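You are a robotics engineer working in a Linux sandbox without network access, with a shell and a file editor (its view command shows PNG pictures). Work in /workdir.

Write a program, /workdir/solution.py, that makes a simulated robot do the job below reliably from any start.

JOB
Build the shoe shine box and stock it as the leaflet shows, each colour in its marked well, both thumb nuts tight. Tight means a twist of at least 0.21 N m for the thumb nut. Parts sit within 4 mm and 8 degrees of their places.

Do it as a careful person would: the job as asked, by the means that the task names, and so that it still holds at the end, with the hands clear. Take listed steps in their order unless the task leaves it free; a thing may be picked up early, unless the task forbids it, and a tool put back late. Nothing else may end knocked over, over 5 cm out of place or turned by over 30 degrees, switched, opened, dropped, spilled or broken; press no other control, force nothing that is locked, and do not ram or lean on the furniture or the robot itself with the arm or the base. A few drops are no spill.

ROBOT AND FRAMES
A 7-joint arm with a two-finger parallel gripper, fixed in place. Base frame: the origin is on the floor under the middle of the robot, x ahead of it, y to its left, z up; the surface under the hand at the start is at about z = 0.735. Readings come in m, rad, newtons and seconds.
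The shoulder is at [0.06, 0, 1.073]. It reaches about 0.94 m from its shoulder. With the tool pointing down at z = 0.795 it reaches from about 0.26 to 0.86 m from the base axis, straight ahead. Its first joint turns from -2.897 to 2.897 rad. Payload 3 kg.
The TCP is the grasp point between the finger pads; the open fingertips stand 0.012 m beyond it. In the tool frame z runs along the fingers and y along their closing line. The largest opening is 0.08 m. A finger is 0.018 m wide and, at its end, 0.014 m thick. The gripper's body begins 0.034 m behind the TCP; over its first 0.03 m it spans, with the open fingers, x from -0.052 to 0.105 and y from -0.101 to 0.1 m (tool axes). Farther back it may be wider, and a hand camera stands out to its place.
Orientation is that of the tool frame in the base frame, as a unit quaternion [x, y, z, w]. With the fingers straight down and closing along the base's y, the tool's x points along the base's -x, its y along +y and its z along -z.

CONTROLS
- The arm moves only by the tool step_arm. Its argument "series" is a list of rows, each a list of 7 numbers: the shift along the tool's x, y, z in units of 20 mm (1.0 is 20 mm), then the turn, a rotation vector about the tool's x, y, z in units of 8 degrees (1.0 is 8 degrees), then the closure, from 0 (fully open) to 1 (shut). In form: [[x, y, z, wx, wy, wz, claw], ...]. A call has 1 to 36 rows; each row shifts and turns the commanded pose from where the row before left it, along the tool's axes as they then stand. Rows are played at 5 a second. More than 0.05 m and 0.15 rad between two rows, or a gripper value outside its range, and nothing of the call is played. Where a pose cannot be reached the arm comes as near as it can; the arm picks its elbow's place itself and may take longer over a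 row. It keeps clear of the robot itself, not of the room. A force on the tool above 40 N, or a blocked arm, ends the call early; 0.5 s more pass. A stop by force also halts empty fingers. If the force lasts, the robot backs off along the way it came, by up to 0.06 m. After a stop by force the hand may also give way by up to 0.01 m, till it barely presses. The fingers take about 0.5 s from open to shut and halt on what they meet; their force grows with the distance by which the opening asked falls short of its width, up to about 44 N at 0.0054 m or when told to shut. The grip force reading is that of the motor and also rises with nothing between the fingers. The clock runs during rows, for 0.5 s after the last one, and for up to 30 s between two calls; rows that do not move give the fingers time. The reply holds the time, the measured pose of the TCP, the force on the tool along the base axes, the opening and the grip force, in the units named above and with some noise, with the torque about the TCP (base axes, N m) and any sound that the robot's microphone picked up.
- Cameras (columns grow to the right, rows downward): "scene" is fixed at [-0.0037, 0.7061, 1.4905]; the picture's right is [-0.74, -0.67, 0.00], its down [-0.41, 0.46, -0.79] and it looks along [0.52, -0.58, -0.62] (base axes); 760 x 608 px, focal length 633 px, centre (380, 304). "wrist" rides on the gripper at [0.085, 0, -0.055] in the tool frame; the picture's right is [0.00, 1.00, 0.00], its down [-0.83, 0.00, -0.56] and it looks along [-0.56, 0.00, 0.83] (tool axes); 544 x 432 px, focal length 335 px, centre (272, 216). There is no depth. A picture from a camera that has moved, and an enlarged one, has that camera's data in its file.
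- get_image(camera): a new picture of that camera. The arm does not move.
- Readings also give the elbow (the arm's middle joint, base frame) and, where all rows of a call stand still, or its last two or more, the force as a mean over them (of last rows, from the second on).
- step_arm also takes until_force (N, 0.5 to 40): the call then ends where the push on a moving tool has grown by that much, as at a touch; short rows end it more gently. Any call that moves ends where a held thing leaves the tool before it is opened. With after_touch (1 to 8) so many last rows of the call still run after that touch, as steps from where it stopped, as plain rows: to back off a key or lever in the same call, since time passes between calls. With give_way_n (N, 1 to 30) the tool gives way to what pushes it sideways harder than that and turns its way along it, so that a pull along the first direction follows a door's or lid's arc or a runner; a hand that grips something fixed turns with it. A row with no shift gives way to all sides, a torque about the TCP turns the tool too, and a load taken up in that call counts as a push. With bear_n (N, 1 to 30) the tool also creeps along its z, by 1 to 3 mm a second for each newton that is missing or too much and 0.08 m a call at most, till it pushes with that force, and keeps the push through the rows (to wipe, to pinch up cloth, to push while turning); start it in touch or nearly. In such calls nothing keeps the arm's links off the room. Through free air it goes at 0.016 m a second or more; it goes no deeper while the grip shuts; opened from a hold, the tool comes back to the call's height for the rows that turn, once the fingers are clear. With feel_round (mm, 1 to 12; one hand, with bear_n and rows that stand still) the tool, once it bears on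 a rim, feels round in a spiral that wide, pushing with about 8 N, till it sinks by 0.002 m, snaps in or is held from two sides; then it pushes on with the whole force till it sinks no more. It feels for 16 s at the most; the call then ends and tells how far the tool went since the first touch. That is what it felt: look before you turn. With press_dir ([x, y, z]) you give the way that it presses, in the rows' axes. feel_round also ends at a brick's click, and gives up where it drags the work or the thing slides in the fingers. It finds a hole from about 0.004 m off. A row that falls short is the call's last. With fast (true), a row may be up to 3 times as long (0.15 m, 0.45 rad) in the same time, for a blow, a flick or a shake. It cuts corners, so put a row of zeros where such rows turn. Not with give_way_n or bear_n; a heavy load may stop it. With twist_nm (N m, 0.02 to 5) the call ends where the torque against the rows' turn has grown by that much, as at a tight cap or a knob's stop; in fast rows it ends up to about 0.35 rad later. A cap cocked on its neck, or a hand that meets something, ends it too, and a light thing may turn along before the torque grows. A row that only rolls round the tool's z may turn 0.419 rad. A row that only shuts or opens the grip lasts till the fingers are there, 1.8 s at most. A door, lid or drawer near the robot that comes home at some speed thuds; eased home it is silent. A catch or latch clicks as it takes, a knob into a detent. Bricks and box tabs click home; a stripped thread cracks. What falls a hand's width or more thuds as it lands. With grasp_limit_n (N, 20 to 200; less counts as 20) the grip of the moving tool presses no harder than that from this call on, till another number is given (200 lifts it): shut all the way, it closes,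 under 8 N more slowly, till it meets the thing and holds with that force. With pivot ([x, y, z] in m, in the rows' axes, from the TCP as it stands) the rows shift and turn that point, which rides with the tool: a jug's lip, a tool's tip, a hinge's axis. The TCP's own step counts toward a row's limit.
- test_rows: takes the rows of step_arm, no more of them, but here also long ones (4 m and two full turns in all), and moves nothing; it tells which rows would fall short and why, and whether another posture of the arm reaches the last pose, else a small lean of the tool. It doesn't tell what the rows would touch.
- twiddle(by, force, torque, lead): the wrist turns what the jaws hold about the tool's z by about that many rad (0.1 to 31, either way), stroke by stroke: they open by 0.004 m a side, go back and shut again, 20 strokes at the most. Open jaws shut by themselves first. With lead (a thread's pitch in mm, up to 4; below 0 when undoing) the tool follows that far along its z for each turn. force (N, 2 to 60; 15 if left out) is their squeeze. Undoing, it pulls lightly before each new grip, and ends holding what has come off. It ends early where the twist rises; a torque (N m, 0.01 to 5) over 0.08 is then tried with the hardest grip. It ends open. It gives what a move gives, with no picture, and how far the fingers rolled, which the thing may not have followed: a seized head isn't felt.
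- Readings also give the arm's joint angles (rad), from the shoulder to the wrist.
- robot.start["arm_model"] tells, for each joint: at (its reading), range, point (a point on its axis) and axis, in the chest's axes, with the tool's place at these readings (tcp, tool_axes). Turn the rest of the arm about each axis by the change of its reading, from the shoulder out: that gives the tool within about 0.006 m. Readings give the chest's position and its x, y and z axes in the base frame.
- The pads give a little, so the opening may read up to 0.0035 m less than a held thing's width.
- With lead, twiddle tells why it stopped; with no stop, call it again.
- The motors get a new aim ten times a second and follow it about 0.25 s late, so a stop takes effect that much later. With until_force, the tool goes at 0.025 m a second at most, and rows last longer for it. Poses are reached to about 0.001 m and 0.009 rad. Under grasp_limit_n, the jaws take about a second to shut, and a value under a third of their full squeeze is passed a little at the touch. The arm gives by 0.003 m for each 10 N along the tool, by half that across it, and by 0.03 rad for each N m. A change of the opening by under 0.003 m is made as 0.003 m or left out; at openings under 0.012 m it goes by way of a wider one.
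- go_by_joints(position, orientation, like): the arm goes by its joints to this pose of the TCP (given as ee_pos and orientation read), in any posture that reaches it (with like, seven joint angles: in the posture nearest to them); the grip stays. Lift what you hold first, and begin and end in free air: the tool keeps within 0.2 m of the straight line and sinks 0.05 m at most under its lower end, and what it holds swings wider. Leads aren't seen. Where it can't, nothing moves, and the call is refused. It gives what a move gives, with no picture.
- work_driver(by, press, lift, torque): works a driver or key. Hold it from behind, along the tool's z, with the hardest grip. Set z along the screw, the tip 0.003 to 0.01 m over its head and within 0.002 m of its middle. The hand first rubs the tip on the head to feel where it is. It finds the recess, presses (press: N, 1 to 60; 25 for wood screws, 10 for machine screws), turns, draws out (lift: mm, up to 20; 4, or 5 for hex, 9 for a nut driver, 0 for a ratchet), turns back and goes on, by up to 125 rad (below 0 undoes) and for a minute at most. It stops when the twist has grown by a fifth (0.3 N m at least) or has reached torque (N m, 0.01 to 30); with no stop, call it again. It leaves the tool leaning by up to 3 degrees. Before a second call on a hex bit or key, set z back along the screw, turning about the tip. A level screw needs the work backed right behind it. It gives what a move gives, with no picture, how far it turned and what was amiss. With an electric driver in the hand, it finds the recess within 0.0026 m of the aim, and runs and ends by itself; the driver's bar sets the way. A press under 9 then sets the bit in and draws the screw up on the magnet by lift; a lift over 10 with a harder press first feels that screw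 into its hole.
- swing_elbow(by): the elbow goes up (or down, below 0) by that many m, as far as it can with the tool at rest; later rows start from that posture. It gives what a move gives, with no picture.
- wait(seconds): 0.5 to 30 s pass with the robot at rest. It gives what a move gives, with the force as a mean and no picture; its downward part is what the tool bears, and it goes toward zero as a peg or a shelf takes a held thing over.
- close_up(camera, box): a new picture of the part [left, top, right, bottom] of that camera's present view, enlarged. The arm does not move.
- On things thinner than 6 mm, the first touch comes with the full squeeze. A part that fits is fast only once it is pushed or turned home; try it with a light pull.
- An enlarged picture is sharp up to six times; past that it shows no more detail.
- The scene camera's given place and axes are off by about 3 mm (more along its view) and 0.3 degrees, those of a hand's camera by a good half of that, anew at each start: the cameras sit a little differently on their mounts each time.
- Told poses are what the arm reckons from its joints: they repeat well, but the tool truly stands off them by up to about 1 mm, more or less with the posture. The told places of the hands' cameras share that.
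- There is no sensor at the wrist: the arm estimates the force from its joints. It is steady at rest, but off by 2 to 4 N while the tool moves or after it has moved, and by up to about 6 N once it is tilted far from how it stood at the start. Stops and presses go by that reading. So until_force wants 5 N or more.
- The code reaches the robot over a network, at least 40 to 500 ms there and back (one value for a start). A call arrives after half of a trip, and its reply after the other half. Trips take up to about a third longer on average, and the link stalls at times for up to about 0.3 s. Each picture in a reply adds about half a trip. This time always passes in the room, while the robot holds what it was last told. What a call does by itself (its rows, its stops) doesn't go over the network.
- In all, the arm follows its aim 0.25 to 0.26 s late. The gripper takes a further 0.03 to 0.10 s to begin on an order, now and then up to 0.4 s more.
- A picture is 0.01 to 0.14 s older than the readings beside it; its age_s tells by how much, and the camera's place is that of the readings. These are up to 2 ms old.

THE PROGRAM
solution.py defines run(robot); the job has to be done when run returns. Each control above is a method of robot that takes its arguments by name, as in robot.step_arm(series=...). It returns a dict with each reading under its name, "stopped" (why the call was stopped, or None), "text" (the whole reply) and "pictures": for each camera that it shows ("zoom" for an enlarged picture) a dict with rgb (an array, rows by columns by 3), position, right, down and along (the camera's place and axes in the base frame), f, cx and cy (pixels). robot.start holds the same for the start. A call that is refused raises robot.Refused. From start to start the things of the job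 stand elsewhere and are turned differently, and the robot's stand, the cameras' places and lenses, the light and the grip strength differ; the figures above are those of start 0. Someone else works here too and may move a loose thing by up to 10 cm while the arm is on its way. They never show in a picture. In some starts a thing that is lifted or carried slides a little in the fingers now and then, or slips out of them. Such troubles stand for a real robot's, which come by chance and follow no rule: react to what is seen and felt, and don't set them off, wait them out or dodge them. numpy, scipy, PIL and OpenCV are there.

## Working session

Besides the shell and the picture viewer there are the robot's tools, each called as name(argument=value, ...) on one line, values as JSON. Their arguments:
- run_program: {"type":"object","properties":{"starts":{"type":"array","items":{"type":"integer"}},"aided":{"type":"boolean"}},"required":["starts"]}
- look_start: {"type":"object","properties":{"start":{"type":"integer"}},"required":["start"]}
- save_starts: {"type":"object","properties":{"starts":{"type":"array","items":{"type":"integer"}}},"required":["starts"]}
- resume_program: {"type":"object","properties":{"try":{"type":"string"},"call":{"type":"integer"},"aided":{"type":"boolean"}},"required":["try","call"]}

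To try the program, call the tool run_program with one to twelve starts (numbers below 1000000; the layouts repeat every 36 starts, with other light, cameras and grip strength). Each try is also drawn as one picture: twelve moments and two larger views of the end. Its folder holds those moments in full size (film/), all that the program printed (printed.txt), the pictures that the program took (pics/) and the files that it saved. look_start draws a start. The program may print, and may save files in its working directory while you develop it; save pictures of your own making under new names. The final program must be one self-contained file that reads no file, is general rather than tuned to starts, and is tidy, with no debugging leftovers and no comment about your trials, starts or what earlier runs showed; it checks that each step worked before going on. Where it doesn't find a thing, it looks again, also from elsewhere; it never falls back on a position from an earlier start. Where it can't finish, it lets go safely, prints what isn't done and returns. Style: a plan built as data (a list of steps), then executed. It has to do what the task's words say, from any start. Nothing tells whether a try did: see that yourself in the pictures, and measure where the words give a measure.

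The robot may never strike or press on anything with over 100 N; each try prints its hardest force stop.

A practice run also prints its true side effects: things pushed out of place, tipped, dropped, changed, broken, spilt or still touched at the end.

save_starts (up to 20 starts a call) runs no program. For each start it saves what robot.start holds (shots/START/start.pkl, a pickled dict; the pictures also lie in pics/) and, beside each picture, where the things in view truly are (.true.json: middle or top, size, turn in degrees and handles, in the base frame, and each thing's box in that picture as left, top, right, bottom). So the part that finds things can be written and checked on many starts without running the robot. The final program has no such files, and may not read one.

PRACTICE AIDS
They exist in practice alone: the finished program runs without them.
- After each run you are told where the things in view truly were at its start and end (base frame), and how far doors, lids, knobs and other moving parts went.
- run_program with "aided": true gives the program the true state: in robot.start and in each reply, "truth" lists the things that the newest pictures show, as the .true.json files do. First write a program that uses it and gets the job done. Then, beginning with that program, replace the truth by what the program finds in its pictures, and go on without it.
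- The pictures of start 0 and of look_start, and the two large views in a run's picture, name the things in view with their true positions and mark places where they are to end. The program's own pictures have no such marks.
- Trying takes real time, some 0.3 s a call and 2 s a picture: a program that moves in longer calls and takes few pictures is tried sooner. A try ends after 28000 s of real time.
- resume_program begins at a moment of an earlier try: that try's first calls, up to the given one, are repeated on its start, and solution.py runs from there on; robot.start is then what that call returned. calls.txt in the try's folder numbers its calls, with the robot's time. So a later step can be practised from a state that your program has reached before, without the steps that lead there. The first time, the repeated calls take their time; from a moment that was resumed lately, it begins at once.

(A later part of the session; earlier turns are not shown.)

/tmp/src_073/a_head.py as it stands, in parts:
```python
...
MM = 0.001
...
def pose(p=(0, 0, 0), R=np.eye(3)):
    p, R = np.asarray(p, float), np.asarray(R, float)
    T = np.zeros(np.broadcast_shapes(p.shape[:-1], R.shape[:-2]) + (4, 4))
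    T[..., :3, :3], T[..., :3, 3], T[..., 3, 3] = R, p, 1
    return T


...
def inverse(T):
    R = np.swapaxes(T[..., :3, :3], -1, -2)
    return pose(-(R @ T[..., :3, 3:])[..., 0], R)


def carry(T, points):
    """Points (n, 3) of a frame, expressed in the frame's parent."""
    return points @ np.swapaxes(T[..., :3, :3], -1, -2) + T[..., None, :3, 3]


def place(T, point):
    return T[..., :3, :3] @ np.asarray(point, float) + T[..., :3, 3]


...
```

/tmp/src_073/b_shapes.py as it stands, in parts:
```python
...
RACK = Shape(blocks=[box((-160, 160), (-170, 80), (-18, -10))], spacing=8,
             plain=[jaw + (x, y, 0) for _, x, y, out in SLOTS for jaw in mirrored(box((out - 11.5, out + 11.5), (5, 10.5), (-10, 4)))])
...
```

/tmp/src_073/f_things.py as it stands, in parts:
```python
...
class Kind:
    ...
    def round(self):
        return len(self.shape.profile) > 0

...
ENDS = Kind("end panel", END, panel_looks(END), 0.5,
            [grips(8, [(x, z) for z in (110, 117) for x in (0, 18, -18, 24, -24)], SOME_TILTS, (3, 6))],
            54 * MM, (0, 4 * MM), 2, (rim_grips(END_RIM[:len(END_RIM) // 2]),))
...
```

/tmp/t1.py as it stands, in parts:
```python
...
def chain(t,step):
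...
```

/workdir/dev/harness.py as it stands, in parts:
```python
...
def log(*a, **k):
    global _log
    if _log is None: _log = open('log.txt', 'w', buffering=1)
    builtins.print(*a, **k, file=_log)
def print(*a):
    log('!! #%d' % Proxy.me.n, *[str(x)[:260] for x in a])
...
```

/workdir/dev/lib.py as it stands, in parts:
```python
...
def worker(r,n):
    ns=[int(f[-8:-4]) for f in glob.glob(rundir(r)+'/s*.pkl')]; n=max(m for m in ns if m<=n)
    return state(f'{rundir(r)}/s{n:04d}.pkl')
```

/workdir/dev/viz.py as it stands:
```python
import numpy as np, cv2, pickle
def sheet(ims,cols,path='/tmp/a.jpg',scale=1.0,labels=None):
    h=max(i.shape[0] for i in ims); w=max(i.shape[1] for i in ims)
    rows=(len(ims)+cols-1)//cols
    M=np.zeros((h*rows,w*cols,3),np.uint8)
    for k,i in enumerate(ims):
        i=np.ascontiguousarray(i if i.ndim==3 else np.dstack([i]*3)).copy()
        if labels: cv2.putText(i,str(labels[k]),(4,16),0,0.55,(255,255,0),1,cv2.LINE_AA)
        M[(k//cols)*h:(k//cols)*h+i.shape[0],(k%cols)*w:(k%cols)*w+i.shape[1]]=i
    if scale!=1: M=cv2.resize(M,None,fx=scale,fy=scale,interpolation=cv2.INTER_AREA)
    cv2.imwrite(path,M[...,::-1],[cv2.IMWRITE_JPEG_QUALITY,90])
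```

```bash
cd /workdir && for f in runs/0[2-7]*/log.txt; do if grep -q "green end panel has left" $f; then echo "== $f $(grep -c FORCED $f) $(grep -c STAGED $f) $(head -1 $f | cut -c1-20) | $(tail -1 $f | cut -c1-50)"; grep -A14 "green end panel has left" $f | grep -E "identify|push|no way|take green" | head -3 | cut -c1-170; fi; done 2>/dev/null | head -120; grep -l "end panel.*left the fingers" runs/*/printed.txt
```

```text
== runs/027_start20/log.txt 0 0 STEP 0  finding the  | done 23 of 23
   #192 take green end panel cost 1.0 gap 22 hold [24.5 0.0 113.0 | 0.00 10.00 0.00] tool z [-0.12 -0.12 -0.98]
== runs/027_start61/log.txt 0 0 STEP 0  finding the  | done 13 of 23
   #302 take green end panel cost 1.0 gap 22 hold [24.5 0.0 113.0 | 0.00 10.00 0.00] tool z [-0.12 -0.13 -0.98]
== runs/030_start10/log.txt 1 0 STEP 0  finding the  | left [13] calls 331 cpu 118
   #202 identify ['green end panel [0.58 0.3  0.81] t23']
   #208 identify ['green end panel None']
   #217 identify ['green end panel [0.57 0.2  0.81] t1']
== runs/030_start15/log.txt 1 0 STEP 0  finding the  | left [] calls 272 cpu 107
   #144 identify ['red side panel None', 'green end panel None']
   #153 identify ['red side panel [0.46 0.4  0.78] t6', 'green end panel [0.26 0.51 0.81] t1']
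   #174 identify ['red side panel [0.48 0.38 0.78] t13']
== runs/030_start3/log.txt 1 0 STEP 0  finding the  | left [13] calls 331 cpu 136
   #135 identify ['green end panel None']
   #144 identify ['green end panel None']
   #153 identify ['green end panel [0.56 0.63 0.77] t108']
== runs/031_start36/log.txt 10 0 STEP 0  finding the  | n 10
== runs/031_start38/log.txt 8 0 STEP 0  finding the  | n 9
== runs/031_start41/log.txt 6 0 STEP 0  finding the  | n 6
== runs/031_start43/log.txt 9 0 STEP 0  finding the  | n 10
== runs/031_start44/log.txt 8 0 STEP 0  finding the  | n 8
== runs/031_start45/log.txt 10 0 STEP 0  finding the  | n 10
== runs/031_start52/log.txt 10 0 STEP 0  finding the  | n 10
== runs/031_start53/log.txt 9 0 STEP 0  finding the  | n 10
== runs/032_start34/log.txt 0 0 STEP 0  finding the  | left [13, 14, 15, 16, 17, 18, 19, 20, 21, 22] call
   #538 identify ['green end panel [0.16 0.6  0.76] t80']
!  #556 take green end panel cost 4.8 gap 80 hold [0.0 -12.4 124.0 | 44.43 44.43 -81.82] tool z [-0.12 -0.4  -0.91]
== runs/033_start84/log.txt 0 0 STEP 0  finding the  | left [] calls 967 cpu 143
!  #715 take green end panel cost 1.0 gap 22 hold [24.5 0.0 113.0 | 0.00 10.00 0.00] tool z [-0.13 -0.12 -0.98]
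== runs/033_start97/log.txt 0 0 STEP 0  finding the  | left [] calls 871 cpu 120
!  #574 take green end panel cost 1.1 gap 22 hold [24.5 0.0 113.0 | 0.00 10.00 0.00] tool z [ 0.12  0.13 -0.98]
== runs/043_start141/log.txt 0 0 STEP 0  finding the  | left [19, 20, 21, 22] calls 983 cpu 830
!  #638 take green end panel cost 0.9 gap 22 hold [24.5 0.0 113.0 | 0.00 10.00 0.00] tool z [-0.12 -0.12 -0.98]
== runs/050_start117/log.txt 0 0 STEP 0  finding the  | left [14, 15, 16, 17, 18, 19, 20, 21, 22] calls 69
!  #563 take green end panel cost 1.1 gap 22 hold [24.5 0.0 113.0 | 0.00 10.00 0.00] tool z [ 0.13  0.11 -0.98]
== runs/051_start125/log.txt 0 1 resumed 0.0 | left [13] calls 683 cpu 474
== runs/054_start138/log.txt 0 1 resumed 0.0 | left [13] calls 662 cpu 421
!! #645 an end panel into its slots: there is no way to take the green end panel
!! #658 an end panel into its slots: there is no way to take the green end panel
== runs/062_start156/log.txt 3 0 STEP 0  finding the  | left [13, 14, 15, 16, 17, 18, 19, 20, 21, 22] call
   #768 identify ['green end panel None']
   #777 identify ['green end panel None']
   #786 identify ['green end panel None']
== runs/062_start162/log.txt 3 0 STEP 0  finding the  | left [14, 15, 16, 17, 18, 19, 20, 21, 22] calls 78
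!  #636 take green end panel cost 3.1 gap 22 hold [25.5 0.0 112.6 | 0.00 30.00 0.00] tool z [ 0.31  0.39 -0.87]
== runs/062_start164/log.txt 5 0 STEP 0  finding the  | left [] calls 1130 cpu 209
!  #831 take green end panel cost 1.4 gap 22 hold [-24.5 0.0 113.0 | 0.00 -10.00 0.00] tool z [-0.22  0.47 -0.85]
== runs/062_start165/log.txt 4 0 STEP 0  finding the  | left [14, 15, 16, 17, 18, 19, 20, 21, 22] calls 92
!! #844 an end panel into its slots: there is no way to take the green end panel
!! #857 an end panel into its slots: there is no way to take the green end panel
== runs/073_start212/log.txt 0 0 STEP 0  finding the  | left [14, 15, 16, 17, 18, 19, 20, 21, 22] calls 66
!! #552 an end panel into its slots: there is no way to take the green end panel
```

```bash
cd /workdir && cat src/h_scene.py
```

```text
# ---------------------------------------------------------------------------------------------- keeping track

# Places to look at, as (x, y) in the base's frame, swing from the line of the arm and slant, in degrees.
RACK_SIGHTS = [(-0.37, 0, 0, 30), (-0.37, 0, 40, 12), (-0.37, 0, -55, 15)]
STOCK_SIGHTS = [(0.3, 0, -45, 30), (0.33, 0.12, 0, 25), (0.33, -0.1, 0, 5), (0.35, 0, 45, 25), (0.2, 0.1, 20, 10)]
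BASE_SIGHTS = [(0, 0, 90, 30), (0, 0, 0, 5), (0, 0, 0, 45), (0, 0, -90, 30)]
REVIEW_SIGHTS = [(0, 0, 60, 15), (0, 0, -60, 15)]
SURE = 0.45
PILE = 0.155


class Scene:
    """What is known of the table and of the hand's load, and the moves through free air to learn more."""

    def __init__(self, arm, things):
        self.arm, self.things = arm, things
        self.fixtures, self.marks = {}, {}
        self.held = self.in_hand = self.as_taken = self.grips = None
        self.floor = TABLE + 0.27
        self.first_picture = arm.robot.start["pictures"]["wrist"]
        self.lens = self.told_lens = inverse(arm.tool) @ camera_pose(self.first_picture)

    @property
    def base(self):
        return self.fixtures[BASE]

    @property
    def load(self):
        return self.arm.tool @ self.in_hand

    def standing(self, *without):
        return [thing for thing in self.things if thing.pose is not None and thing is not self.held and thing not in without]

    def loose(self, *without):
        return [thing for thing in self.standing(*without) if thing.step is None]

    def solids(self, *without):
        return [(shape, T) for shape, T in self.fixtures.items() if shape not in without] + [t.solid for t in self.standing(*without)]

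    def blockers(self, *without):
        """What may hide things from the camera, the hand's load included."""
        load = [(self.held.kind.shape, self.load)] if self.held and self.held not in without else []
        return [(shape, T) for shape, T in self.solids(*without) if shape not in (RACK, TRAY, LEAFLET)] + load

    def spheres(self):
        load = np.zeros((0, 3)) if self.held is None else carry(self.in_hand, self.held.kind.shape.skin[::3])
        return np.concatenate([hand_points(self.arm.gap), np.column_stack([load, np.zeros(len(load))])])

    def lying_on(self, shape, T, *without):
        """The loose things that the shape would meet if it were lifted from the pose T."""
        return in_the_way(self.loose(*without), shifted(T, np.outer(np.arange(0.01, 0.1, 0.008), Z)), part_points(shape), -3 * MM)

    def on_tray(self, thing):
        """Poses on the emptiest spots of the tray, upright or lying, with their costs."""
        shape, shoulder = thing.kind.shape, self.arm.chain.shoulder
        spots = carry(self.fixtures[TRAY], box(np.linspace(-90, 90, 7), (-125, -100, -75, -50, -25, 105, 125), (8,)) * MM)
        room = clearance(pose(spots), np.array([[0, 0, 0.03, 0]]), self.solids(thing, TRAY), 0, 0.12)
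        costs = 25 * (0.12 - room) + 6 * np.abs(np.linalg.norm((spots - shoulder)[:, :2], axis=1) - 0.55)
        costs += 2.0 * (np.linalg.norm(spots - thing.centre, axis=1) < 0.05) + 3 * (not thing.kind.round)
        if thing.keep_off:
            costs += [5 * (clearance(*thing.keep_off, [(shape, T)], 0).min() < 5 * MM) for T in pose(spots)]
        yaws = spin(heading(self.fixtures[TRAY][:3, 0]) + around(8))
        lying = [(T @ spin(tilt * DEG, Y), tilt / 22) for T in yaws for tilt in thing.kind.lying]
        attitudes = [(pose(), 0), *lying] if thing.kind.round else [(T, 0) for T in yaws]
        for spot in leaders(spots[:, None], -costs, 0.07, 3):
            for T, cost in attitudes:
                yield shifted(T, spots[spot] - place(T, shape.middle) * (1, 1, 0) - carry(T, shape.corners)[:, 2].min() * Z), costs[spot] + cost

    def resting_places(self, thing, away=0.0):
        """The free poses, on the tray or in the rack and this far away, in which the thing may be set aside, and their costs."""
        shape = thing.kind.shape
        places = list(self.on_tray(thing)) if TRAY in self.fixtures else []
        if RACK in self.fixtures:
            places += [(T, 0) for T in in_rack(shape, self.fixtures[RACK])] + [(T, 4) for T in on_end_in_rack(shape, self.fixtures[RACK])]
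        others = self.solids(thing, RACK)
        free = [(T, cost) for T, cost in places if clearance(shifted(T, 4 * MM * Z), part_points(shape), others, 0) > 3 * MM]
        free = [(T, cost + 4 * sum(np.abs(T - U)[:, 2:].max() < 0.03 for U in thing.rests))
                for T, cost in free if np.linalg.norm(place(T, shape.middle) - thing.centre) >= away]
        if not free:
            raise Trouble(f"there is no room to set the {thing} aside")
        return (np.array(part) for part in zip(*free))

    def resting_goals(self, thing, then=None, away=0.0):
        """The resting places as goals; if other goals are to follow, those from which one move leads there, or None."""
        kind, (poses, costs) = thing.kind, self.resting_places(thing, away)
        if then:
            moves = [plan_pick(self.arm.chain, kind, T, then, self.solids(thing)) for T in poses]
            costs = costs + [move.cost if move else np.inf for move in moves]
        useful, spins = np.isfinite(costs), spin(around(8 if kind.round else 1))
        if not useful.any():
            return None
        costs = np.repeat(costs[useful] - costs.min(), len(spins))
        return Goals((poses[useful, None] @ spins).reshape(-1, 4, 4), costs, (0,), [*kind.grips, *kind.spare_grips])

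    def stages(self, thing, goals):
        """The goals, then, if the thing can be moved at all, the resting places that are one, two and three moves short of them."""
        yield goals
        if plan_pick(self.arm.chain, thing.kind, thing.pose, self.resting_goals(thing), self.solids(thing)):
            for _ in range(3):
                goals = self.resting_goals(thing, goals)
                if goals is None:
                    return
                yield goals

    # Moving

    def rise(self):
        """Lifts the hand till it and its load pass over everything."""
        way = Z if self.held else way_up(self.arm.aim)
        lift = rise(self.arm.aim, self.spheres(), 0) / way[2]
        if lift > 3 * MM:
            self.check(self.arm.move(shifted(self.arm.aim, lift * way)))

    def travel(self, q):
        for stop in route(self.arm.chain, self.arm.q, q, self.spheres(), self.solids(), self.floor):
            self.check(self.arm.jump(stop))

    def lose(self, thing, near):
        thing.pose, thing.near, thing.step = None, near, None

    def miss(self, thing):
        """Notes that the thing is not where it was taken to be."""
        thing.misses.append(thing.centre)
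        self.lose(thing, thing.centre if thing.near is None else thing.near)

    def check(self, stopped=None):
        """Raises if the load has gone or a move was stopped."""
        if self.held and self.arm.gap < self.grips.width - 5.5 * MM:
            thing, self.held = self.held, None
            ends = np.array([place(T @ self.in_hand, thing.kind.shape.middle) for T in (self.arm.before, self.arm.tool)])
            self.lose(thing, ends.mean(0))
            thing.guesses = [T for T in thing.guesses if np.abs(place(T, thing.kind.shape.middle) - ends)[:, :2].max() < 0.03]
            raise Trouble(f"the {thing} has left the fingers")
        if stopped:
            raise Trouble(f"the arm was stopped: {stopped}")

    # Looking

    def picture(self, points=None):
        """A view from where the hand stands, enlarged on the points if there are any."""
        arm, box = self.arm, None
        if points is not None:
            size = np.array(self.first_picture["rgb"].shape[1::-1])
            pixels = np.clip(View(self.first_picture, arm.tool, arm.gap, self.lens).project(points), 0, size)
            share = np.clip((np.ptp(pixels, axis=0) / size).max(), 0.2, 1)
            corner = np.clip((pixels.min(0) + pixels.max(0) - share * size) / 2, 0, (1 - share) * size)
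            box = [int(v) for v in (*corner, *(corner + share * size))] if share < 0.85 else None
        reply = arm.robot.close_up(camera="wrist", box=box) if box else arm.robot.get_image(camera="wrist")
        picture = reply["pictures"]["zoom" if box else "wrist"]
        arm.retrim((camera_pose(picture) @ inverse(self.told_lens))[:3, :3])
        return View(picture, arm.tool, arm.gap, self.lens)

    def gaze(self, target, swing, slant, distance, points=None):
        """The view of a target from about this swing, slant (degrees) and distance, in a list; none if out of reach."""
        chain = self.arm.chain
        farther, share, more = grid((0, 0.05, 0.12), (1, 0.7, 0.4), (0, 10, -10, 20, 30))
        axes = tool_axes(heading(target - chain.shoulder) + share * swing * DEG, (slant + more) * DEG)
        tools = pose(target, axes @ turn(np.pi / 2 * Z)) @ pose(np.outer(-distance - farther, Z)) @ inverse(self.lens)
        q, room = chain.postures(tools)
        free = (room > 0.08) & (clearance(tools, self.spheres(), self.solids(), self.floor, 0.03) > 0.02)
        free &= arm_clearance(chain, q, self.solids()) > 0.035
        if not free.any():
            return []
        self.travel(q[np.where(free, 20 * farther + 3 * (1 - share) + np.abs(more) / 15, np.inf).argmin()])
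        self.arm.pause()
        return [self.picture(points)]

    def tour(self, sights, distance=0.42):
        return [view for x, y, *angles in sights for view in self.gaze(place(self.base, (x, y, 0.025)), *angles, distance)]

    def find_flat(self, shape, survey, **search):
        """The best fit of a shape that lies level, either way round."""
        poses = [T @ spin(angle) for T in survey.by_outline(shape, **search) for angle in (0, np.pi)]
        return max((fit(shape, T, survey.views, [8, 8, 0, 0, 0, 3], reaches=(8, 5, 3)) for T in poses), key=lambda f: f.quality)

    def find_base(self):
        """Sweeps the table ever more widely till the base shows, and returns the views."""
        shoulder, views = self.arm.chain.shoulder, []
        ahead = heading(self.arm.tool[:3, 3] - shoulder)
        for swings in ((0, -40, 40), (20, -20), (65, -65), (90, -90)):
            for swing in swings:
                views += self.gaze(np.append((shoulder + 0.58 * level(ahead + swing * DEG))[:2], TABLE), 0, 20, 0.58)
            found = self.find_flat(BASE, Survey(views), count=3)
            if found.quality > SURE:
                self.fixtures[BASE] = found.pose
                return views
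        raise Trouble("the base is nowhere to be seen")

    def find_leaflet(self, views):
        """The leaflet stands in the way behind the base; the hand keeps high unless it is found."""
        attitudes = turn(np.outer(heading(self.base[:3, 0]) + np.linspace(-0.6, 0.6, 9), Z))
        spots = carry(self.base, box(np.linspace(-0.3, 0.3, 11), np.linspace(0.12, 0.42, 6), (0.05,)))
        poses, _ = Survey(views, 0).by_paint(Look(LEAFLET_FOOT, attitudes, (0, 0, 1)), "white", spots, 5)
        found = max((fit(LEAFLET, T, views, [8, 8, 0, 0, 0, 3], reaches=(8, 5, 3)) for T in poses), key=lambda f: f.quality)
        if found.quality > SURE:
            self.fixtures[LEAFLET], self.floor = found.pose, HIGH - 0.03

    def read_marks(self, steps, views):
        """Notes for each of the steps, all of one kind, the paint that its well is marked with."""
        paints = [thing.paint for thing in self.things if thing.kind is steps[0].kind]
        shown = np.zeros((len(steps), len(paints)))
        for view in views:
            maps = paint_maps(view)[1]
            for row, step in enumerate(steps):
                points = carry(self.base, step.mark)
                pixels = view.project(points[view.shows(points, self.blockers(BASE))])[None]
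                shown[row] += [sample(maps[paint], pixels).sum() if pixels.size else 0 for paint in paints]
        for row, column in zip(*linear_sum_assignment(shown / (shown.sum(1, keepdims=True) + 500), maximize=True)):
            self.marks[steps[row]] = paints[column]

    def hints(self, kind):
        """The poses in which the rack or a well would hold a part of this kind."""
        wells = [step.seat(self) for step in self.marks if step.kind is kind]
        return [*wells, *(in_rack(kind.shape, self.fixtures[RACK]) if RACK in self.fixtures else ())]

    def identify(self, survey, things):
        identify(survey, [t for t in things if t.pose is None], self.solids(RACK, TRAY), self.hints)

    def explore(self, plan):
        """Finds the base, learns how the camera sits, and finds everything else."""
        self.check(self.arm.move(shifted(self.arm.aim, max(TABLE + 0.41 - self.arm.aim[2, 3], 0) * Z)))
        sweep = self.find_base()
        rack, stock = self.tour(RACK_SIGHTS), self.tour(STOCK_SIGHTS)
        self.find_leaflet(sweep + stock[-1:] + rack[:1])
        near = self.tour(BASE_SIGHTS, 0.3)
        found, mount = calibrate(self.base, sweep + rack + stock + near, [])
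        self.fixtures[BASE], self.lens = found.pose, self.lens @ mount
        rack, stock = Survey(rack), Survey(stock)
        tray = self.find_flat(TRAY, stock, avoid=[self.base], count=3)
        rest = self.find_flat(REST, rack, heights=[0.018], avoid=[self.base])
        if tray.quality > SURE:
            self.fixtures[TRAY] = tray.pose
        if rest.quality > SURE:
            self.fixtures[RACK] = next(t for t in self.things if t.kind is RESTS).pose = rest.pose
        for survey, is_round in ((rack, False), (stock, True)):
            self.identify(survey, [t for t in self.things if t.kind.round == is_round])
        for kind in dict.fromkeys(step.kind for step in plan if step.mark is not None):
            self.read_marks([step for step in plan if step.kind is kind], near)

    def search(self, thing):
        """Looks round where the thing was last, then all over the table, and yields whenever it has a pose to try."""
        if thing.pose is not None:
            yield
        while thing.guesses:
            thing.pose = thing.guesses.pop()
            yield
        places = [] if thing.near is None else [np.append(thing.near[:2], TABLE + 0.02)]
        places += list(carry(self.base, box((0.3, 0.5, 0, -0.36), (0.12, -0.12), (0.02,))))
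        for target in sorted(places, key=lambda p: np.linalg.norm(p - places[0])):
            views = [view for angles in ((-60, 22), (0, 12), (60, 22)) for view in self.gaze(target, *angles, 0.4)]
            for survey in [Survey(views, PILE)] * 2 if views else ():
                self.identify(survey, self.things)
                if thing.pose is None:
                    break
                yield

    # Measuring

    def refit(self, thing, views, millimetres=3, degrees=5):
        return fit(thing.kind.shape, thing.pose, views, thing.kind.leeway(millimetres, degrees), self.blockers(thing), (4, 2.5, 1.5, 1.5))

    def locate(self, thing, views):
        """The best fit near the thing's pose. The nearest one stands unless one round it is better."""
        kind, blockers, found = thing.kind, self.blockers(thing), self.refit(thing, views)
        starts = kind.neighbours(thing.pose)
        if kind.panel and len(views) > 1:
            covers, _ = Survey(views, PILE).by_cover(kind.plate, thing.paint, thing.centre[None], 4, blockers)
            starts += [U for T in covers for U in kind.lookalikes(T)]
        if kind in (TINS, NUTS) and len(views) > 1 and found.quality < kind.sure:
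            starts += list(pose(thing.centre - 5 * MM * Z, tipped(range(20, 170, 23), 16)) @ pose(-kind.shape.middle))
        for _ in range(3):
            other = best_fit(kind.shape, starts, views, kind.leeway(4, 6), blockers)
            other = fit(kind.shape, other.pose, views, kind.leeway(1, 1), blockers, (1.5,))
            if other.weight < found.weight + (0.01 if kind.panel else 0.025):
                break
            found, starts = other, kind.neighbours(other.pose)
        return found._replace(pose=kind.upright(found.pose))

    def surroundings(self, thing, margin):
        shape = thing.kind.shape
        return carry(thing.pose, box(*np.transpose([shape.low - margin, shape.high + margin])))

    def confirm(self, thing):
        """A view of the thing from where the hand stands; raises if that shows it to have gone."""
        view = self.picture(self.surroundings(thing, 0.012))
        found = self.refit(thing, [view], 2, 1.5)
        if found.count > 20 and found.quality < thing.kind.sure - 0.08:
            raise Trouble(f"the {thing} is not where it was")
        return view

    def inspect(self, thing):
        """Measures a thing from two sides, or three if it isn't upright, and searches for it if it has gone."""
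        for _ in self.search(thing):
            sights = [(-50, 25), (50, 25)] if thing.pose[2, 2] > 0.99 else [(-55, 22), (0, 45), (55, 22)]
            distance, points = 0.3 if thing.kind.round else 0.36, self.surroundings(thing, 0.04)
            views = [view for angles in sights for view in self.gaze(thing.centre, *angles, distance, points)]
            found = self.locate(thing, views) if views else None
            others = [t.solid for t in self.standing(thing)]
            if found and found.quality > thing.kind.sure and overlap(thing.kind.shape, found.pose, others) < 0.2:
                thing.pose, thing.guesses = found.pose, []
                if angle_between(thing.pose[:3, 2], Z) < 3 * DEG:
                    thing.pose = pose(thing.pose[:3, 3], tip_onto(thing.pose[:3, 2], Z) @ thing.pose[:3, :3])
                    thing.pose = self.refit(thing, views, 1, 0).pose
                return views
            self.miss(thing)
        raise Trouble(f"the {thing} is nowhere to be seen")

    def set_base(self, T):
        """What is in the base goes along with it."""
        change = T @ inverse(self.base)
        self.fixtures[BASE] = T
        for thing in self.things:
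            if thing.step:
                thing.pose = change @ thing.pose

    def refit_base(self, views):
        """Measures the base anew, and finds it again if it has been moved; returns whether enough of it showed."""
        found = fit(BASE, self.base, views, [2, 2, 2, 0.1, 0.1, 0.5], self.blockers(BASE), (3, 2, 1.2))
        if found.count <= 60:
            return False
        farther = fit(BASE, self.base, views, [5, 5, 1, 0.1, 0.1, 2], self.blockers(BASE), (8, 5, 3, 2, 1.2))
        found = farther if farther.quality > found.quality + 0.03 else found
        if found.quality < SURE:
            self.rise()
            views = self.tour(BASE_SIGHTS)
            poses = [T @ spin(np.pi * (T[:3, 0] @ self.base[:3, 0] < 0)) for T in Survey(views).by_outline(BASE, count=8)]
            for T in poses:
                self.set_base(T)
                again = fit(BASE, T, views, [8, 8, 0, 0, 0, 3], self.blockers(BASE), (8, 5, 3))
                found = max(found, again, key=lambda f: f.quality)
            self.set_base(found.pose)
            raise Trouble("the base was not where it had been")
        self.set_base(found.pose)
        return True

    def refit_load(self, views, margin=0.05):
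        """Measures how the held thing sits in the fingers, taking it to have slid or swung only if that fits better by the margin."""
        kind, tool = self.held.kind, self.arm.tool
        up = unit(Z - tool[:3, 1] * tool[2, 1])
        pinch = pose(place(tool, 4 * MM * Z), np.column_stack([np.cross(tool[:3, 1], up), tool[:3, 1], up]))
        steady, loose = ([2, 0.7, 0.05, 0.3, 0.2, 0], [3, 0.7, 4, 0.3, 5, 0]) if kind.round else (
            [0.05, 0.7, 1.2 if kind.panel else 0.05, 0, 0.03, 0.1], [0.25, 0.7, 4, 0, 5, 0.1])
        if self.grips.holds is None:
            loose[0], margin = 3, 0
        fits = [fit(kind.shape, T, views, steady, (), (3, 2, 1.5, 1), inverse(T) @ pinch) for T in (tool @ self.as_taken, self.load)]
        found = max(fits, key=lambda f: f.quality)
        starts, centre = [found.pose], inverse(found.pose) @ pinch
        if found.quality < kind.sure + 0.2:
            sink, swing = grid(np.array([0, 4, 8, 13]) * MM, np.array([0, 5, -5, 11, -11, 19, -19, 30, -30]) * DEG)
            starts = pinch @ pose(np.outer(-sink, Z)) @ spin(swing, Y) @ inverse(centre)
        slid = best_fit(kind.shape, starts, views, loose, (), centre)
        if slid.quality > found.quality + margin:
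            found = slid
        if kind.panel and found.quality < kind.sure + 0.03:
            found = self.slid_lengthwise(found, views)
        self.in_hand = inverse(tool) @ found.pose
        return found

    def slid_lengthwise(self, found, views):
        """A held panel that fits badly may have slid along itself. Its edges look alike all along, so its paint has to tell."""
        kind, survey = self.held.kind, Survey(views, 0)
        starts = self.arm.tool @ self.as_taken @ pose(np.outer(np.arange(-168, 169, 7) * MM, X))
        fits = [found, *(fit(kind.shape, T, views, [4, 0.7, 4, 0, 5, 0.1], reaches=(6, 4, 2, 1.5)) for T in starts)]
        shares = np.array([survey.share(kind.plate, f.pose, self.held.paint) for f in fits])
        best = np.argmax([f.quality for f in fits] + shares / 2)
        if shares[best] < shares[0] + 0.2:
            return found
        self.as_taken = inverse(self.arm.tool) @ fits[best].pose
        return fits[best]
```

```bash
cd /workdir && export OMP_NUM_THREADS=1 OPENBLAS_NUM_THREADS=1 && cat > /tmp/g2.py <<'E'
exec(open('/workdir/dev/lib.py').read())
import re
seen=set()
for f in sorted(glob.glob('/workdir/runs/0[3-7]*/log.txt')):
    L=open(f).read()
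    m=re.findall(r'#(\d+) make room green end panel\n(?:.*\n)?.*no way to take the green',L)
    if not m: continue
    r=f.split('/')[3].replace('_start','_')
    try: w=worker(r,int(m[0]))
    except Exception as e: print(r,'ERR',e); continue
    sc=w.scene
    for t in sc.things:
        if t.kind is ENDS and t.pose is not None and t.pose[2,2]<0.9 and t.step is None:
            R=inverse(sc.fixtures[RACK])
            c=carry(R@t.pose,np.array([[-68.5,0,0],[68.5,0,0],[0,0,125]])*MM)/MM+(0,0,18)
            print(r,m[0],'STAGED' in L,'FORCED' in L,c.round().astype(int).tolist(),'radial top %.2f'%np.linalg.norm((place(t.pose,0.125*Z)-w.arm.chain.shoulder)[:2]))
E
python /tmp/g2.py; grep -h "STAGED DROP" runs/05*/log.txt | grep -v "\[\]" | cut -c1-150 | head -50
```

```text
050_117 605 False False [[0, 67, 41], [-137, 58, 41], [-60, -62, 42]] radial top 0.61
054_138 645 True False [[51, 33, 32], [167, 103, 9], [43, 174, 8]] radial top 0.80
062_162 688 False True [[17, -691, 27], [10, -554, 28], [-111, -629, 28]] radial top 0.63
062_165 844 False True [[56, -100, 12], [-80, -116, 13], [2, -232, 20]] radial top 0.53
073_212 552 False False [[54, 76, 25], [-81, 54, 29], [-34, 186, 4]] radial top 0.84
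!! #495 STAGED DROP 1 [([-62.0, -14.0, 23.0], 90), ([79.0, 58.0, 52.0], 0)]
!! #495 STAGED DROP 1 [([-82.0, -13.0, 23.0], 90), ([79.0, 58.0, 52.0], 0)]
!! #645 STAGED DROP 2 [([-87.0, -7.0, 23.0], 89), ([79.0, 58.0, 52.0], 0)]
!! #718 STAGED DROP 3 [([-123.0, 14.0, 19.0], 89), ([79.0, 58.0, 52.0], 0)]
!! #501 STAGED DROP 2 [([-79.0, 58.0, 52.0], 0), ([51.0, 110.0, -1.0], 97)]
```

```bash
cd /workdir && grep -n "stop" runs/073_start211/log.txt | cut -c1-220 | head; sed -n '/STEP 17/,$p' runs/073_start211/log.txt | cut -c1-200 | head -90
```

```text
76:   #148 step_arm: stops so far: 1, the hardest at 40 N / stopped in row 1: the force on the tool passed its limit at 40 N (the readings are from after the stop); the c [-0.2, -0.1, -1.2] [-0.08, 0.06, 0.06]
77:   #149 step_arm: stops so far: 1, the hardest at 40 N [0.9, 1.5, -1.3] [-0.17, 0.26, 0.0]
78:   #150 step_arm: stops so far: 1, the hardest at 40 N [1.8, -0.9, -0.7] [0.0, 0.31, -0.15]
79:   #151 wait: stops so far: 1, the hardest at 40 N [1.7, -0.9, -0.8] [0.0, 0.3, -0.14]
84:   #153 go_by_joints: stops so far: 1, the hardest at 40 N [-0.5, -0.3, -0.7] [-0.01, 0.01, -0.18]
85:   #154 wait: stops so far: 1, the hardest at 40 N [-0.6, -0.4, -0.5] [-0.01, 0.01, -0.19]
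86:   #156 go_by_joints: stops so far: 1, the hardest at 40 N [0.4, -0.7, -1.8] [0.0, 0.18, 0.03]
87:   #157 wait: stops so far: 1, the hardest at 40 N [0.4, -0.5, -2.1] [-0.02, 0.18, 0.04]
93:   #159 step_arm: stops so far: 1, the hardest at 40 N [0.4, -0.8, -1.8] [0.0, 0.18, 0.04]
94:   #160 go_by_joints: stops so far: 1, the hardest at 40 N [-1.7, 1.0, -0.5] [-0.12, -0.08, -0.01]
STEP 17  a thumb nut onto its stud call 593 cpu 108
   #594 go_by_joints: stops so far: 1, the hardest at 40 N [-0.2, -0.8, 0.0] [0.1, 0.2, -0.15]
   #595 wait: stops so far: 1, the hardest at 40 N [-0.4, 0.1, -0.3] [0.02, 0.19, -0.12]
   #597 go_by_joints: stops so far: 1, the hardest at 40 N [0.6, -0.1, 0.7] [-0.06, 0.22, 0.01]
   #598 wait: stops so far: 1, the hardest at 40 N [0.7, 0.1, 0.3] [-0.08, 0.24, -0.02]
   #600 go_by_joints: stops so far: 1, the hardest at 40 N [-1.1, -0.3, -0.4] [-0.08, -0.08, -0.02]
   #601 wait: stops so far: 1, the hardest at 40 N [-1.1, -0.5, -0.4] [-0.06, -0.08, -0.01]
   #602 refit yellow thumb nut q0.71 n264 [-0.3 -1.0 -0.2 | -2.63 1.88 0.00] tilt 8
   #602 locate yellow thumb nut q0.71 n264 [-0.3 -1.0 -0.2 | -2.63 1.88 0.00] tilt 8
   #602 advance yellow thumb nut at [254.2 146.0 0.5 | -4.33 -10.28 -147.73] cpu 109
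!  #602 take yellow thumb nut cost 3.7 gap 43 hold [-0.0 0.0 19.5 | 0.00 -0.00 0.00] tool z [-0.09 -0.11 -0.99]
   #603 step_arm: stops so far: 1, the hardest at 40 N [-0.9, -0.5, -0.5] [-0.06, -0.05, -0.01]
   #604 go_by_joints: stops so far: 1, the hardest at 40 N [0.2, -1.4, 0.6] [-0.01, 0.16, 0.07]
   #605 wait: stops so far: 1, the hardest at 40 N [0.1, -1.5, 0.7] [0.01, 0.14, 0.06]
   #606 refit yellow thumb nut q0.73 n87 [-0.1 0.3 0.2 | 0.38 -0.19 -0.00] tilt 8
   #606 refit yellow thumb nut q0.72 n351 [-0.1 0.1 0.1 | 0.07 -0.02 -0.00] tilt 8
   #607 step_arm: stops so far: 1, the hardest at 40 N [-0.6, 0.4, 0.2] [-0.19, 0.07, 0.0]
   #608 refit yellow thumb nut q0.76 n87 [0.1 -0.4 -0.1 | 0.10 -0.29 0.00] tilt 8
   #608 refit yellow thumb nut q0.71 n438 [0.1 -0.1 -0.1 | 0.04 -0.10 0.00] tilt 8
   #609 step_arm: stops so far: 1, the hardest at 40 N [-0.2, 0.7, 0.5] [-0.21, 0.05, -0.18]
   #610 step_arm: stops so far: 1, the hardest at 40 N [-0.5, 0.9, 1.0] [-0.19, 0.01, -0.17]
   #610 shut gap 27.3 force [-0.47  0.76  0.69]
   #611 step_arm: stops so far: 1, the hardest at 40 N [0.5, -1.1, -2.2] [0.13, 0.14, -0.28]
   #612 wait: stops so far: 1, the hardest at 40 N [0.3, -0.7, -2.5] [0.09, 0.12, -0.27]
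   #612 lifted gap 27.3
   #612 gap 27.3
   #613 load q0.69 n57 [1.9 -0.4 0.2 | -0.03 -0.07 -0.00]
   #614 step_arm: stops so far: 1, the hardest at 40 N [-0.9, -1.3, -2.9] [0.11, 0.04, -0.06]
   #615 go_by_joints: stops so far: 1, the hardest at 40 N [1.4, -1.3, 0.8] [0.17, 0.2, 0.06]
   #616 wait: stops so far: 1, the hardest at 40 N [1.2, -1.3, 1.0] [0.17, 0.19, 0.05]
   #617 load q0.76 n58 [0.3 -0.0 -0.2 | -0.02 0.03 0.00]
   #618 load q0.76 n58 [0.0 -0.0 0.0 | -0.06 -0.04 -0.00]
   #618 base True q0.69 [0.4 0.2 -0.8 | -0.01 0.01 -0.16]
   #619 step_arm: stops so far: 1, the hardest at 40 N [1.6, -0.2, -0.6] [-0.08, 0.39, 0.07]
   #620 load q0.71 n57 [-0.0 0.0 0.0 | 0.00 -0.04 -0.00]
   #620 base True q0.72 [-0.1 0.2 0.3 | 0.00 0.01 0.07]
   #621 step_arm: stops so far: 1, the hardest at 40 N [0.9, -0.3, -0.2] [0.03, 0.33, 0.14]
   #622 step_arm: stops so far: 1, the hardest at 40 N [0.9, 1.1, -0.4] [-0.11, 0.3, 0.17]
   #623 step_arm: stops so far: 1, the hardest at 40 N [-0.6, 0.0, 1.0] [-0.05, 0.26, 0.18]
   #623 release at [-122.2 0.2 158.8 | -0.29 -0.19 135.16] force [-0.6  0.   1. ]
   #624 step_arm: stops so far: 1, the hardest at 40 N [-0.6, -0.2, 0.7] [-0.03, 0.2, 0.19]
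   #625 step_arm: stops so far: 1, the hardest at 40 N [1.2, -0.7, -0.7] [0.09, 0.34, -0.11]
   #626 wait: stops so far: 1, the hardest at 40 N [1.9, -0.9, -0.1] [0.11, 0.39, -0.12]
   #627 base True q0.70 [0.1 -0.6 0.0 | 0.00 0.01 0.00]
   #627 refit yellow thumb nut q0.70 n87 [-0.4 0.3 -0.2 | 0.90 -0.22 -0.00] tilt 1
   #627 locate yellow thumb nut q0.70 n87 [-0.4 0.3 -0.2 | 0.90 -0.22 -0.00] tilt 1
STEP 18  a thumb nut tight call 627 cpu 111
   #628 step_arm: stops so far: 1, the hardest at 40 N [1.8, -1.0, -0.2] [0.13, 0.37, -0.13]
   #629 go_by_joints: stops so far: 1, the hardest at 40 N [-0.3, 0.4, 0.0] [-0.07, 0.21, -0.01]
   #630 wait: stops so far: 1, the hardest at 40 N [-0.3, 0.3, -0.4] [-0.07, 0.2, -0.02]
   #631 step_arm: stops so far: 1, the hardest at 40 N [-0.3, 0.5, -0.4] [-0.1, 0.2, -0.02]
   #632 step_arm: stops so far: 1, the hardest at 40 N [0.6, -0.3, 1.8] [-0.16, 0.23, 0.12]
   #633 base True q0.73 [-0.1 0.2 -0.2 | 0.00 0.02 0.03]
   #634 step_arm: stops so far: 1, the hardest at 40 N [0.5, 0.5, 2.2] [-0.14, 0.1, 0.16]
   #634 nut at [-122.0 0.3 158.8 | -0.05 0.16 135.16]
   #635 twiddle: stops so far: 1, the hardest at 40 N / fingers rolled: 12.497 [1.4, 0.7, -0.7] [0.05, 0.2, -0.04]
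   #636 step_arm: stops so far: 1, the hardest at 40 N [1.6, 0.8, -0.5] [0.05, 0.22, -0.04]
   #637 step_arm: stops so far: 1, the hardest at 40 N [-0.3, 0.9, -1.6] [-0.13, 0.14, -0.27]
   #638 base True q0.72 [0.1 -0.1 0.2 | 0.02 0.00 0.02]
   #639 step_arm: stops so far: 1, the hardest at 40 N [-0.2, -0.7, 1.5] [-0.04, 0.17, -0.05]
   #639 nut at [-122.0 0.4 156.3 | -0.05 0.16 135.16]
   #640 twiddle: stops so far: 1, the hardest at 40 N / fingers rolled: 12.497 [-0.4, 0.3, 0.0] [-0.08, 0.1, -0.04]
   #641 step_arm: stops so far: 1, the hardest at 40 N [-0.3, 0.4, -0.2] [-0.09, 0.12, -0.05]
   #642 step_arm: stops so far: 1, the hardest at 40 N [-0.3, -0.7, -1.7] [-0.01, 0.06, -0.12]
   #643 base True q0.73 [-0.2 -0.3 -0.1 | -0.02 -0.01 0.05]
   #644 step_arm: stops so far: 1, the hardest at 40 N [1.5, 0.3, -0.3] [-0.04, 0.26, -0.03]
   #644 nut at [-122.0 0.4 153.7 | -0.05 0.16 135.16]
   #645 twiddle: stops so far: 1, the hardest at 40 N / fingers rolled: 12.497 [1.0, 1.3, 1.1] [-0.26, 0.33, -0.14]
   #646 step_arm: stops so far: 1, the hardest at 40 N [0.8, 1.2, 1.0] [-0.26, 0.3, -0.14]
   #647 step_arm: stops so far: 1, the hardest at 40 N [0.7, 0.2, -1.0] [-0.1, 0.28, -0.11]
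   #648 base True q0.71 [-0.3 0.6 0.0 | -0.01 0.00 -0.00]
   #649 step_arm: stops so far: 1, the hardest at 40 N [0.7, 1.3, 0.0] [-0.2, 0.26, 0.03]
   #649 nut at [-121.9 0.3 151.4 | -0.05 0.16 135.16]
   #650 step_arm: stops so far: 1, the hardest at 40 N [1.0, 1.2, 0.0] [-0.16, 0.26, 0.12]
   #651 step_arm: stops so far: 1, the hardest at 40 N [2.0, 0.5, 1.0] [-0.07, 0.47, 0.14]
   #652 step_arm: stops so far: 1, the hardest at 40 N [2.6, 0.1, 1.3] [-0.04, 0.51, 0.08]
   #653 step_arm: stops so far: 1, the hardest at 40 N [-1.1, 1.2, 1.4] [-0.2, 0.24, 0.06]
   #654 step_arm: stops so far: 1, the hardest at 40 N [1.7, 1.2, 1.6] [-0.1, 0.45, 0.19]
   #655 step_arm: stops so far: 1, the hardest at 40 N [1.4, 0.6, 1.6] [-0.16, 0.48, 0.27]
   #656 step_arm: stops so far: 1, the hardest at 40 N [-0.5, 0.0, 0.7] [-0.12, 0.17, 0.51]
   #657 step_arm: stops so far: 1, the hardest at 40 N [2.3, 1.5, 0.8] [-0.18, 0.45, 0.36]
   #657 withstands True gap 28.1
   #658 step_arm: stops so far: 1, the hardest at 40 N [1.3, 0.4, 1.1] [-0.11, 0.35, 0.05]
   #659 step_arm: stops so far: 1, the hardest at 40 N [0.4, 0.6, -1.4] [-0.27, -0.07, -0.03]
STEP 19  a thumb nut onto its stud call 659 cpu 112
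   #660 go_by_joints: stops so far: 1, the hardest at 40 N [0.7, -0.4, -1.5] [-0.06, 0.27, 0.12]
   #661 wait: stops so far: 1, the hardest at 40 N [0.9, -0.3, -1.4] [-0.07, 0.3, 0.12]
   #663 go_by_joints: stops so far: 1, the hardest at 40 N [-0.4, 0.0, 0.7] [0.12, -0.03, -0.22]
   #664 wait: stops so far: 1, the hardest at 40 N [-0.7, 0.1, 0.8] [0.1, -0.06, -0.21]
   #665 refit yellow thumb nut q0.67 n176 [0.0 0.1 -0.3 | -0.08 -0.82 0.00] tilt 1
```

```bash
cd /workdir && sed -n 52,83p runs/073_start211/log.txt | cut -c1-260; sed -n 140,150p runs/073_start211/calls.txt | cut -c1-300; cat src/c_arm.py | sed -n 68,150p
```

```text
   #120 locate brown tin q0.66 n251 [-0.6 0.3 -2.3 | 0.31 1.14 -0.00] tilt 1
   #120 refit brown tin q0.65 n251 [0.3 -0.1 0.0 | -0.00 0.00 -0.00] tilt 0
   #120 refit brown tin q0.66 n251 [-0.3 0.1 -0.0 | 0.22 0.98 0.00] tilt 1
   #120 locate brown tin q0.66 n251 [-0.3 0.1 -0.0 | 0.22 0.98 0.00] tilt 1
STEP 3 black a tin into its well call 120 cpu 43
   #126 refit black tin q0.68 n306 [0.8 -0.7 -1.7 | -1.07 -0.72 -0.00] tilt 1
   #126 locate black tin q0.68 n306 [0.8 -0.7 -1.7 | -1.07 -0.72 -0.00] tilt 1
   #126 refit black tin q0.68 n304 [0.3 0.0 -0.0 | 0.00 0.00 -0.00] tilt 0
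   #126 advance black tin at [411.8 -172.6 9.1 | -0.14 -0.05 34.43] cpu 43
!  #126 take black tin cost 2.3 gap 58 hold [-0.0 0.0 19.0 | 0.00 -0.00 0.00] tool z [-0.  0. -1.]
   #130 refit black tin q0.74 n149 [0.4 0.3 -1.3 | 0.08 0.40 0.00] tilt 0
   #130 refit black tin q0.69 n454 [-0.0 0.1 -0.1 | 0.12 0.21 0.00] tilt 0
   #132 refit black tin q0.75 n149 [-0.0 -0.2 -0.1 | -0.09 0.16 0.00] tilt 0
   #132 refit black tin q0.70 n603 [-0.0 -0.1 -0.1 | 0.00 0.11 0.00] tilt 0
   #134 shut gap 42.5 force [ 0.59 -0.39  0.72]
   #136 lifted gap 42.5
   #136 gap 42.5
   #137 load q0.67 n119 [0.7 -0.3 0.1 | 0.03 -0.23 0.00]
   #141 load q0.75 n118 [0.0 -0.0 0.0 | -0.06 -0.11 0.00]
   #142 load q0.75 n118 [-0.0 -0.0 0.0 | -0.03 -0.04 0.00]
   #142 base True q0.67 [-0.2 0.0 0.2 | 0.05 -0.01 0.03]
   #144 load q0.66 n118 [-0.1 0.0 0.1 | 0.05 -0.06 -0.00]
   #144 base True q0.61 [0.2 0.1 0.0 | 0.01 -0.09 -0.09]
   #147 release at [37.7 -36.2 31.0 | 0.07 0.05 75.01] force [1.2 1.4 1. ]
   #148 step_arm: stops so far: 1, the hardest at 40 N / stopped in row 1: the force on the tool passed its limit at 40 N (the readings are from after the stop); the c [-0.2, -0.1, -1.2] [-0.08, 0.06, 0.06]
   #149 step_arm: stops so far: 1, the hardest at 40 N [0.9, 1.5, -1.3] [-0.17, 0.26, 0.0]
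   #150 step_arm: stops so far: 1, the hardest at 40 N [1.8, -0.9, -0.7] [0.0, 0.31, -0.15]
   #151 wait: stops so far: 1, the hardest at 40 N [1.7, -0.9, -0.8] [0.0, 0.3, -0.14]
   #152 base True q0.66 [-0.2 -0.2 0.0 | 0.02 0.09 0.09]
   #152 refit black tin q0.72 n124 [-0.7 0.9 -2.8 | 0.73 1.44 -0.00] tilt 2
   #152 locate black tin q0.72 n124 [-0.7 0.9 -2.8 | 0.73 1.44 -0.00] tilt 2
STEP 4 white a bottle into its well call 152 cpu 47
140 272.1 s wait
141 272.5 s get_image
142 273.2 s get_image
143 276.6 s step_arm
144 276.9 s get_image
145 279.4 s step_arm
146 282.3 s step_arm
147 283.6 s step_arm
148 284.8 s step_arm
149 286.7 s step_arm
150 289.0 s step_arm


class Arm:
    """Moves the tool to poses. Rows are steps from the commanded pose, so that pose is kept beside the measured one."""

    def __init__(self, robot):
        self.robot = robot
        self.chain = Chain(robot.start["arm_model"], np.round(robot.start["chest position"], 3))
        self.claw, self.trim = 0.0, np.eye(3)
        self.note(robot.start)
        self.aim = self.before = self.tool

    def note(self, reply):
        self.reply = reply
        self.q, self.gap = np.array(reply["joint angles"]), reply["finger_gap"]
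        self.force = np.array(reply.get("mean force", reply["ft_force"]))
        told = Rotation.from_quat(reply["orientation"]).as_matrix()
        finer = self.chain.forward(self.q[None])[0][0, :3, :3]
        self.read_axes = finer if np.abs(finer - told).max() < 0.006 else told
        self.tool = pose(reply["ee_pos"], self.read_axes @ self.trim)
        return reply["stopped"]

    def retrim(self, axes):
        """Takes the tool's axes from a finer source; later readings go on from there."""
        self.trim, self.tool = self.read_axes.T @ axes, pose(self.tool[:3, 3], axes)

    def call(self, control, **arguments):
        self.before = self.tool
        try:
            return self.note(getattr(self.robot, control)(**arguments))
        except self.robot.Refused as refusal:
            raise Trouble(f"{control} was refused: {refusal}") from None

    def follow(self, poses, **options):
        """Plays one row for each pose; returns why it stopped early, if it did."""
        for first in range(0, len(poses), 36):
            rows = []
            for T in poses[first:first + 36]:
                step = inverse(self.aim) @ T
                rows.append([*(step[:3, 3] / 0.02).tolist(), *(turn_vector(step[:3, :3]) / (8 * DEG)).tolist(), self.claw])
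                self.aim = T
            try:
                stopped = self.call("step_arm", series=rows, **options)
            finally:
                distance, angle = gap_between(self.aim, self.tool)
                if distance > 2.5 * MM or angle > 0.02:
                    self.aim = self.tool
            if stopped:
                self.aim = self.tool
                return stopped
        return None

    def move(self, goal, stride=0.03, rest=0, **options):
        """A straight move, eased in and out where it is long."""
        way = list(steps_between(self.aim, goal, stride))
        if stride > 0.01 and gap_between(self.aim, goal)[0] > 0.015:
            way = [between(self.aim, way[0], 0.35), *way[:-1], between(goal, [self.aim, *way][-2], 0.3), goal]
        return self.follow(way + [goal] * rest, **options)

    def jump(self, q):
        """Goes to a posture by the joints, or, if that is refused, by rows along the same way."""
        way = self.chain.forward(np.linspace(self.q, q, 3 + int(np.abs(q - self.q).sum() / 0.12)))[0]
        goal = way[-1]
        try:
            stopped = self.call("go_by_joints", position=goal[:3, 3].tolist(), like=q.tolist(),
                                orientation=Rotation.from_matrix(goal[:3, :3]).as_quat().tolist())
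        except Trouble:
            return self.follow([T for a, b in zip(way, way[1:]) for T in steps_between(a, b, 0.045)])
        self.aim = self.tool if stopped or gap_between(goal, self.tool)[0] > 2.5 * MM else goal
        return stopped

    def grip(self, gap, rows=1, **options):
        self.claw = float(np.clip(1 - gap / OPEN, 0, 1))
        return self.follow([self.aim] * rows, **options)

    def pause(self, seconds=0.5):
        self.call("wait", seconds=seconds)
```

```bash
cd /workdir && awk 'length>140{print FILENAME": "FNR": "length": "$0}' src/*.py; cat src/*.py > /tmp/all.py; python -m pyflakes /tmp/all.py 2>&1 | head; python - <<'E'
import ast,re,collections
s=open('/tmp/all.py').read(); t=ast.parse(s)
names=collections.Counter(re.findall(r'[A-Za-z_]\w*',s))
for n in ast.walk(t):
    if isinstance(n,(ast.FunctionDef,ast.ClassDef)) and names[n.name]<2: print('unused def',n.name)
    if isinstance(n,ast.FunctionDef):
        used={x.id for x in ast.walk(n) if isinstance(x,ast.Name) and isinstance(x.ctx,ast.Load)}
        for a in n.args.args+n.args.kwonlyargs:
            if a.arg not in used and a.arg!='self': print('unused arg',n.name,a.arg)
        for x in ast.walk(n):
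            if isinstance(x,ast.Name) and isinstance(x.ctx,ast.Store) and x.id not in used and x.id!='_': print('unused var',n.name,x.id)
    if isinstance(n,(ast.Import,ast.ImportFrom)):
        for a in n.names:
            if names[a.asname or a.name]<2: print('unused import',a.name)
for n in t.body:
    if isinstance(n,ast.Assign):
        for x in ast.walk(n.targets[0]):
            if isinstance(x,ast.Name) and names[x.id]<2: print('unused const',x.id)
attrs=collections.Counter(x.attr for x in ast.walk(t) if isinstance(x,ast.Attribute) and isinstance(x.ctx,ast.Load))
for x in ast.walk(t):
    if isinstance(x,ast.Attribute) and isinstance(x.ctx,ast.Store) and not attrs[x.attr]: print('unread attr',x.attr)
E
```

```text
src/f_things.py: 211: 147:     return (rack @ pose(spots[:, None, None]) @ spin(around(2))[:, None] @ inverse(ODD_FEET[shape])).reshape(-1, 4, 4) if shape in ODD_FEET else []
src/g_plan.py: 285: 146:     x, skew, bite, lean, flip, gap = grid(xs, np.array([12, 20, 28, 36]) * DEG, np.array([20, 14, 9]) * MM, np.array([0, 15, -15, 30, -30]) * DEG,
src/g_plan.py: 323: 142:     tracks, ends = map(np.array, zip(*map(scoop_track, itertools.repeat(T), frames[spot], roll, last_roll, bite, spin(lean, Y) @ spin(flip))))
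src/h_scene.py: 69: 144:                 yield shifted(T, spots[spot] - place(T, shape.middle) * (1, 1, 0) - carry(T, shape.corners)[:, 2].min() * Z), costs[spot] + cost
src/i_work.py: 363: 142:             self.fetch(min(things, key=lambda t: np.inf if t.pose is None else np.linalg.norm(t.centre - seat) + (t.pose[2, 2] < 0.98)), step)
python3.13: No module named pyflakes
unused var grip_room costs
unused def run
unused def __str__
unused arg look_round step
unused arg review step
unused arg withdraw step
unread attr force
```

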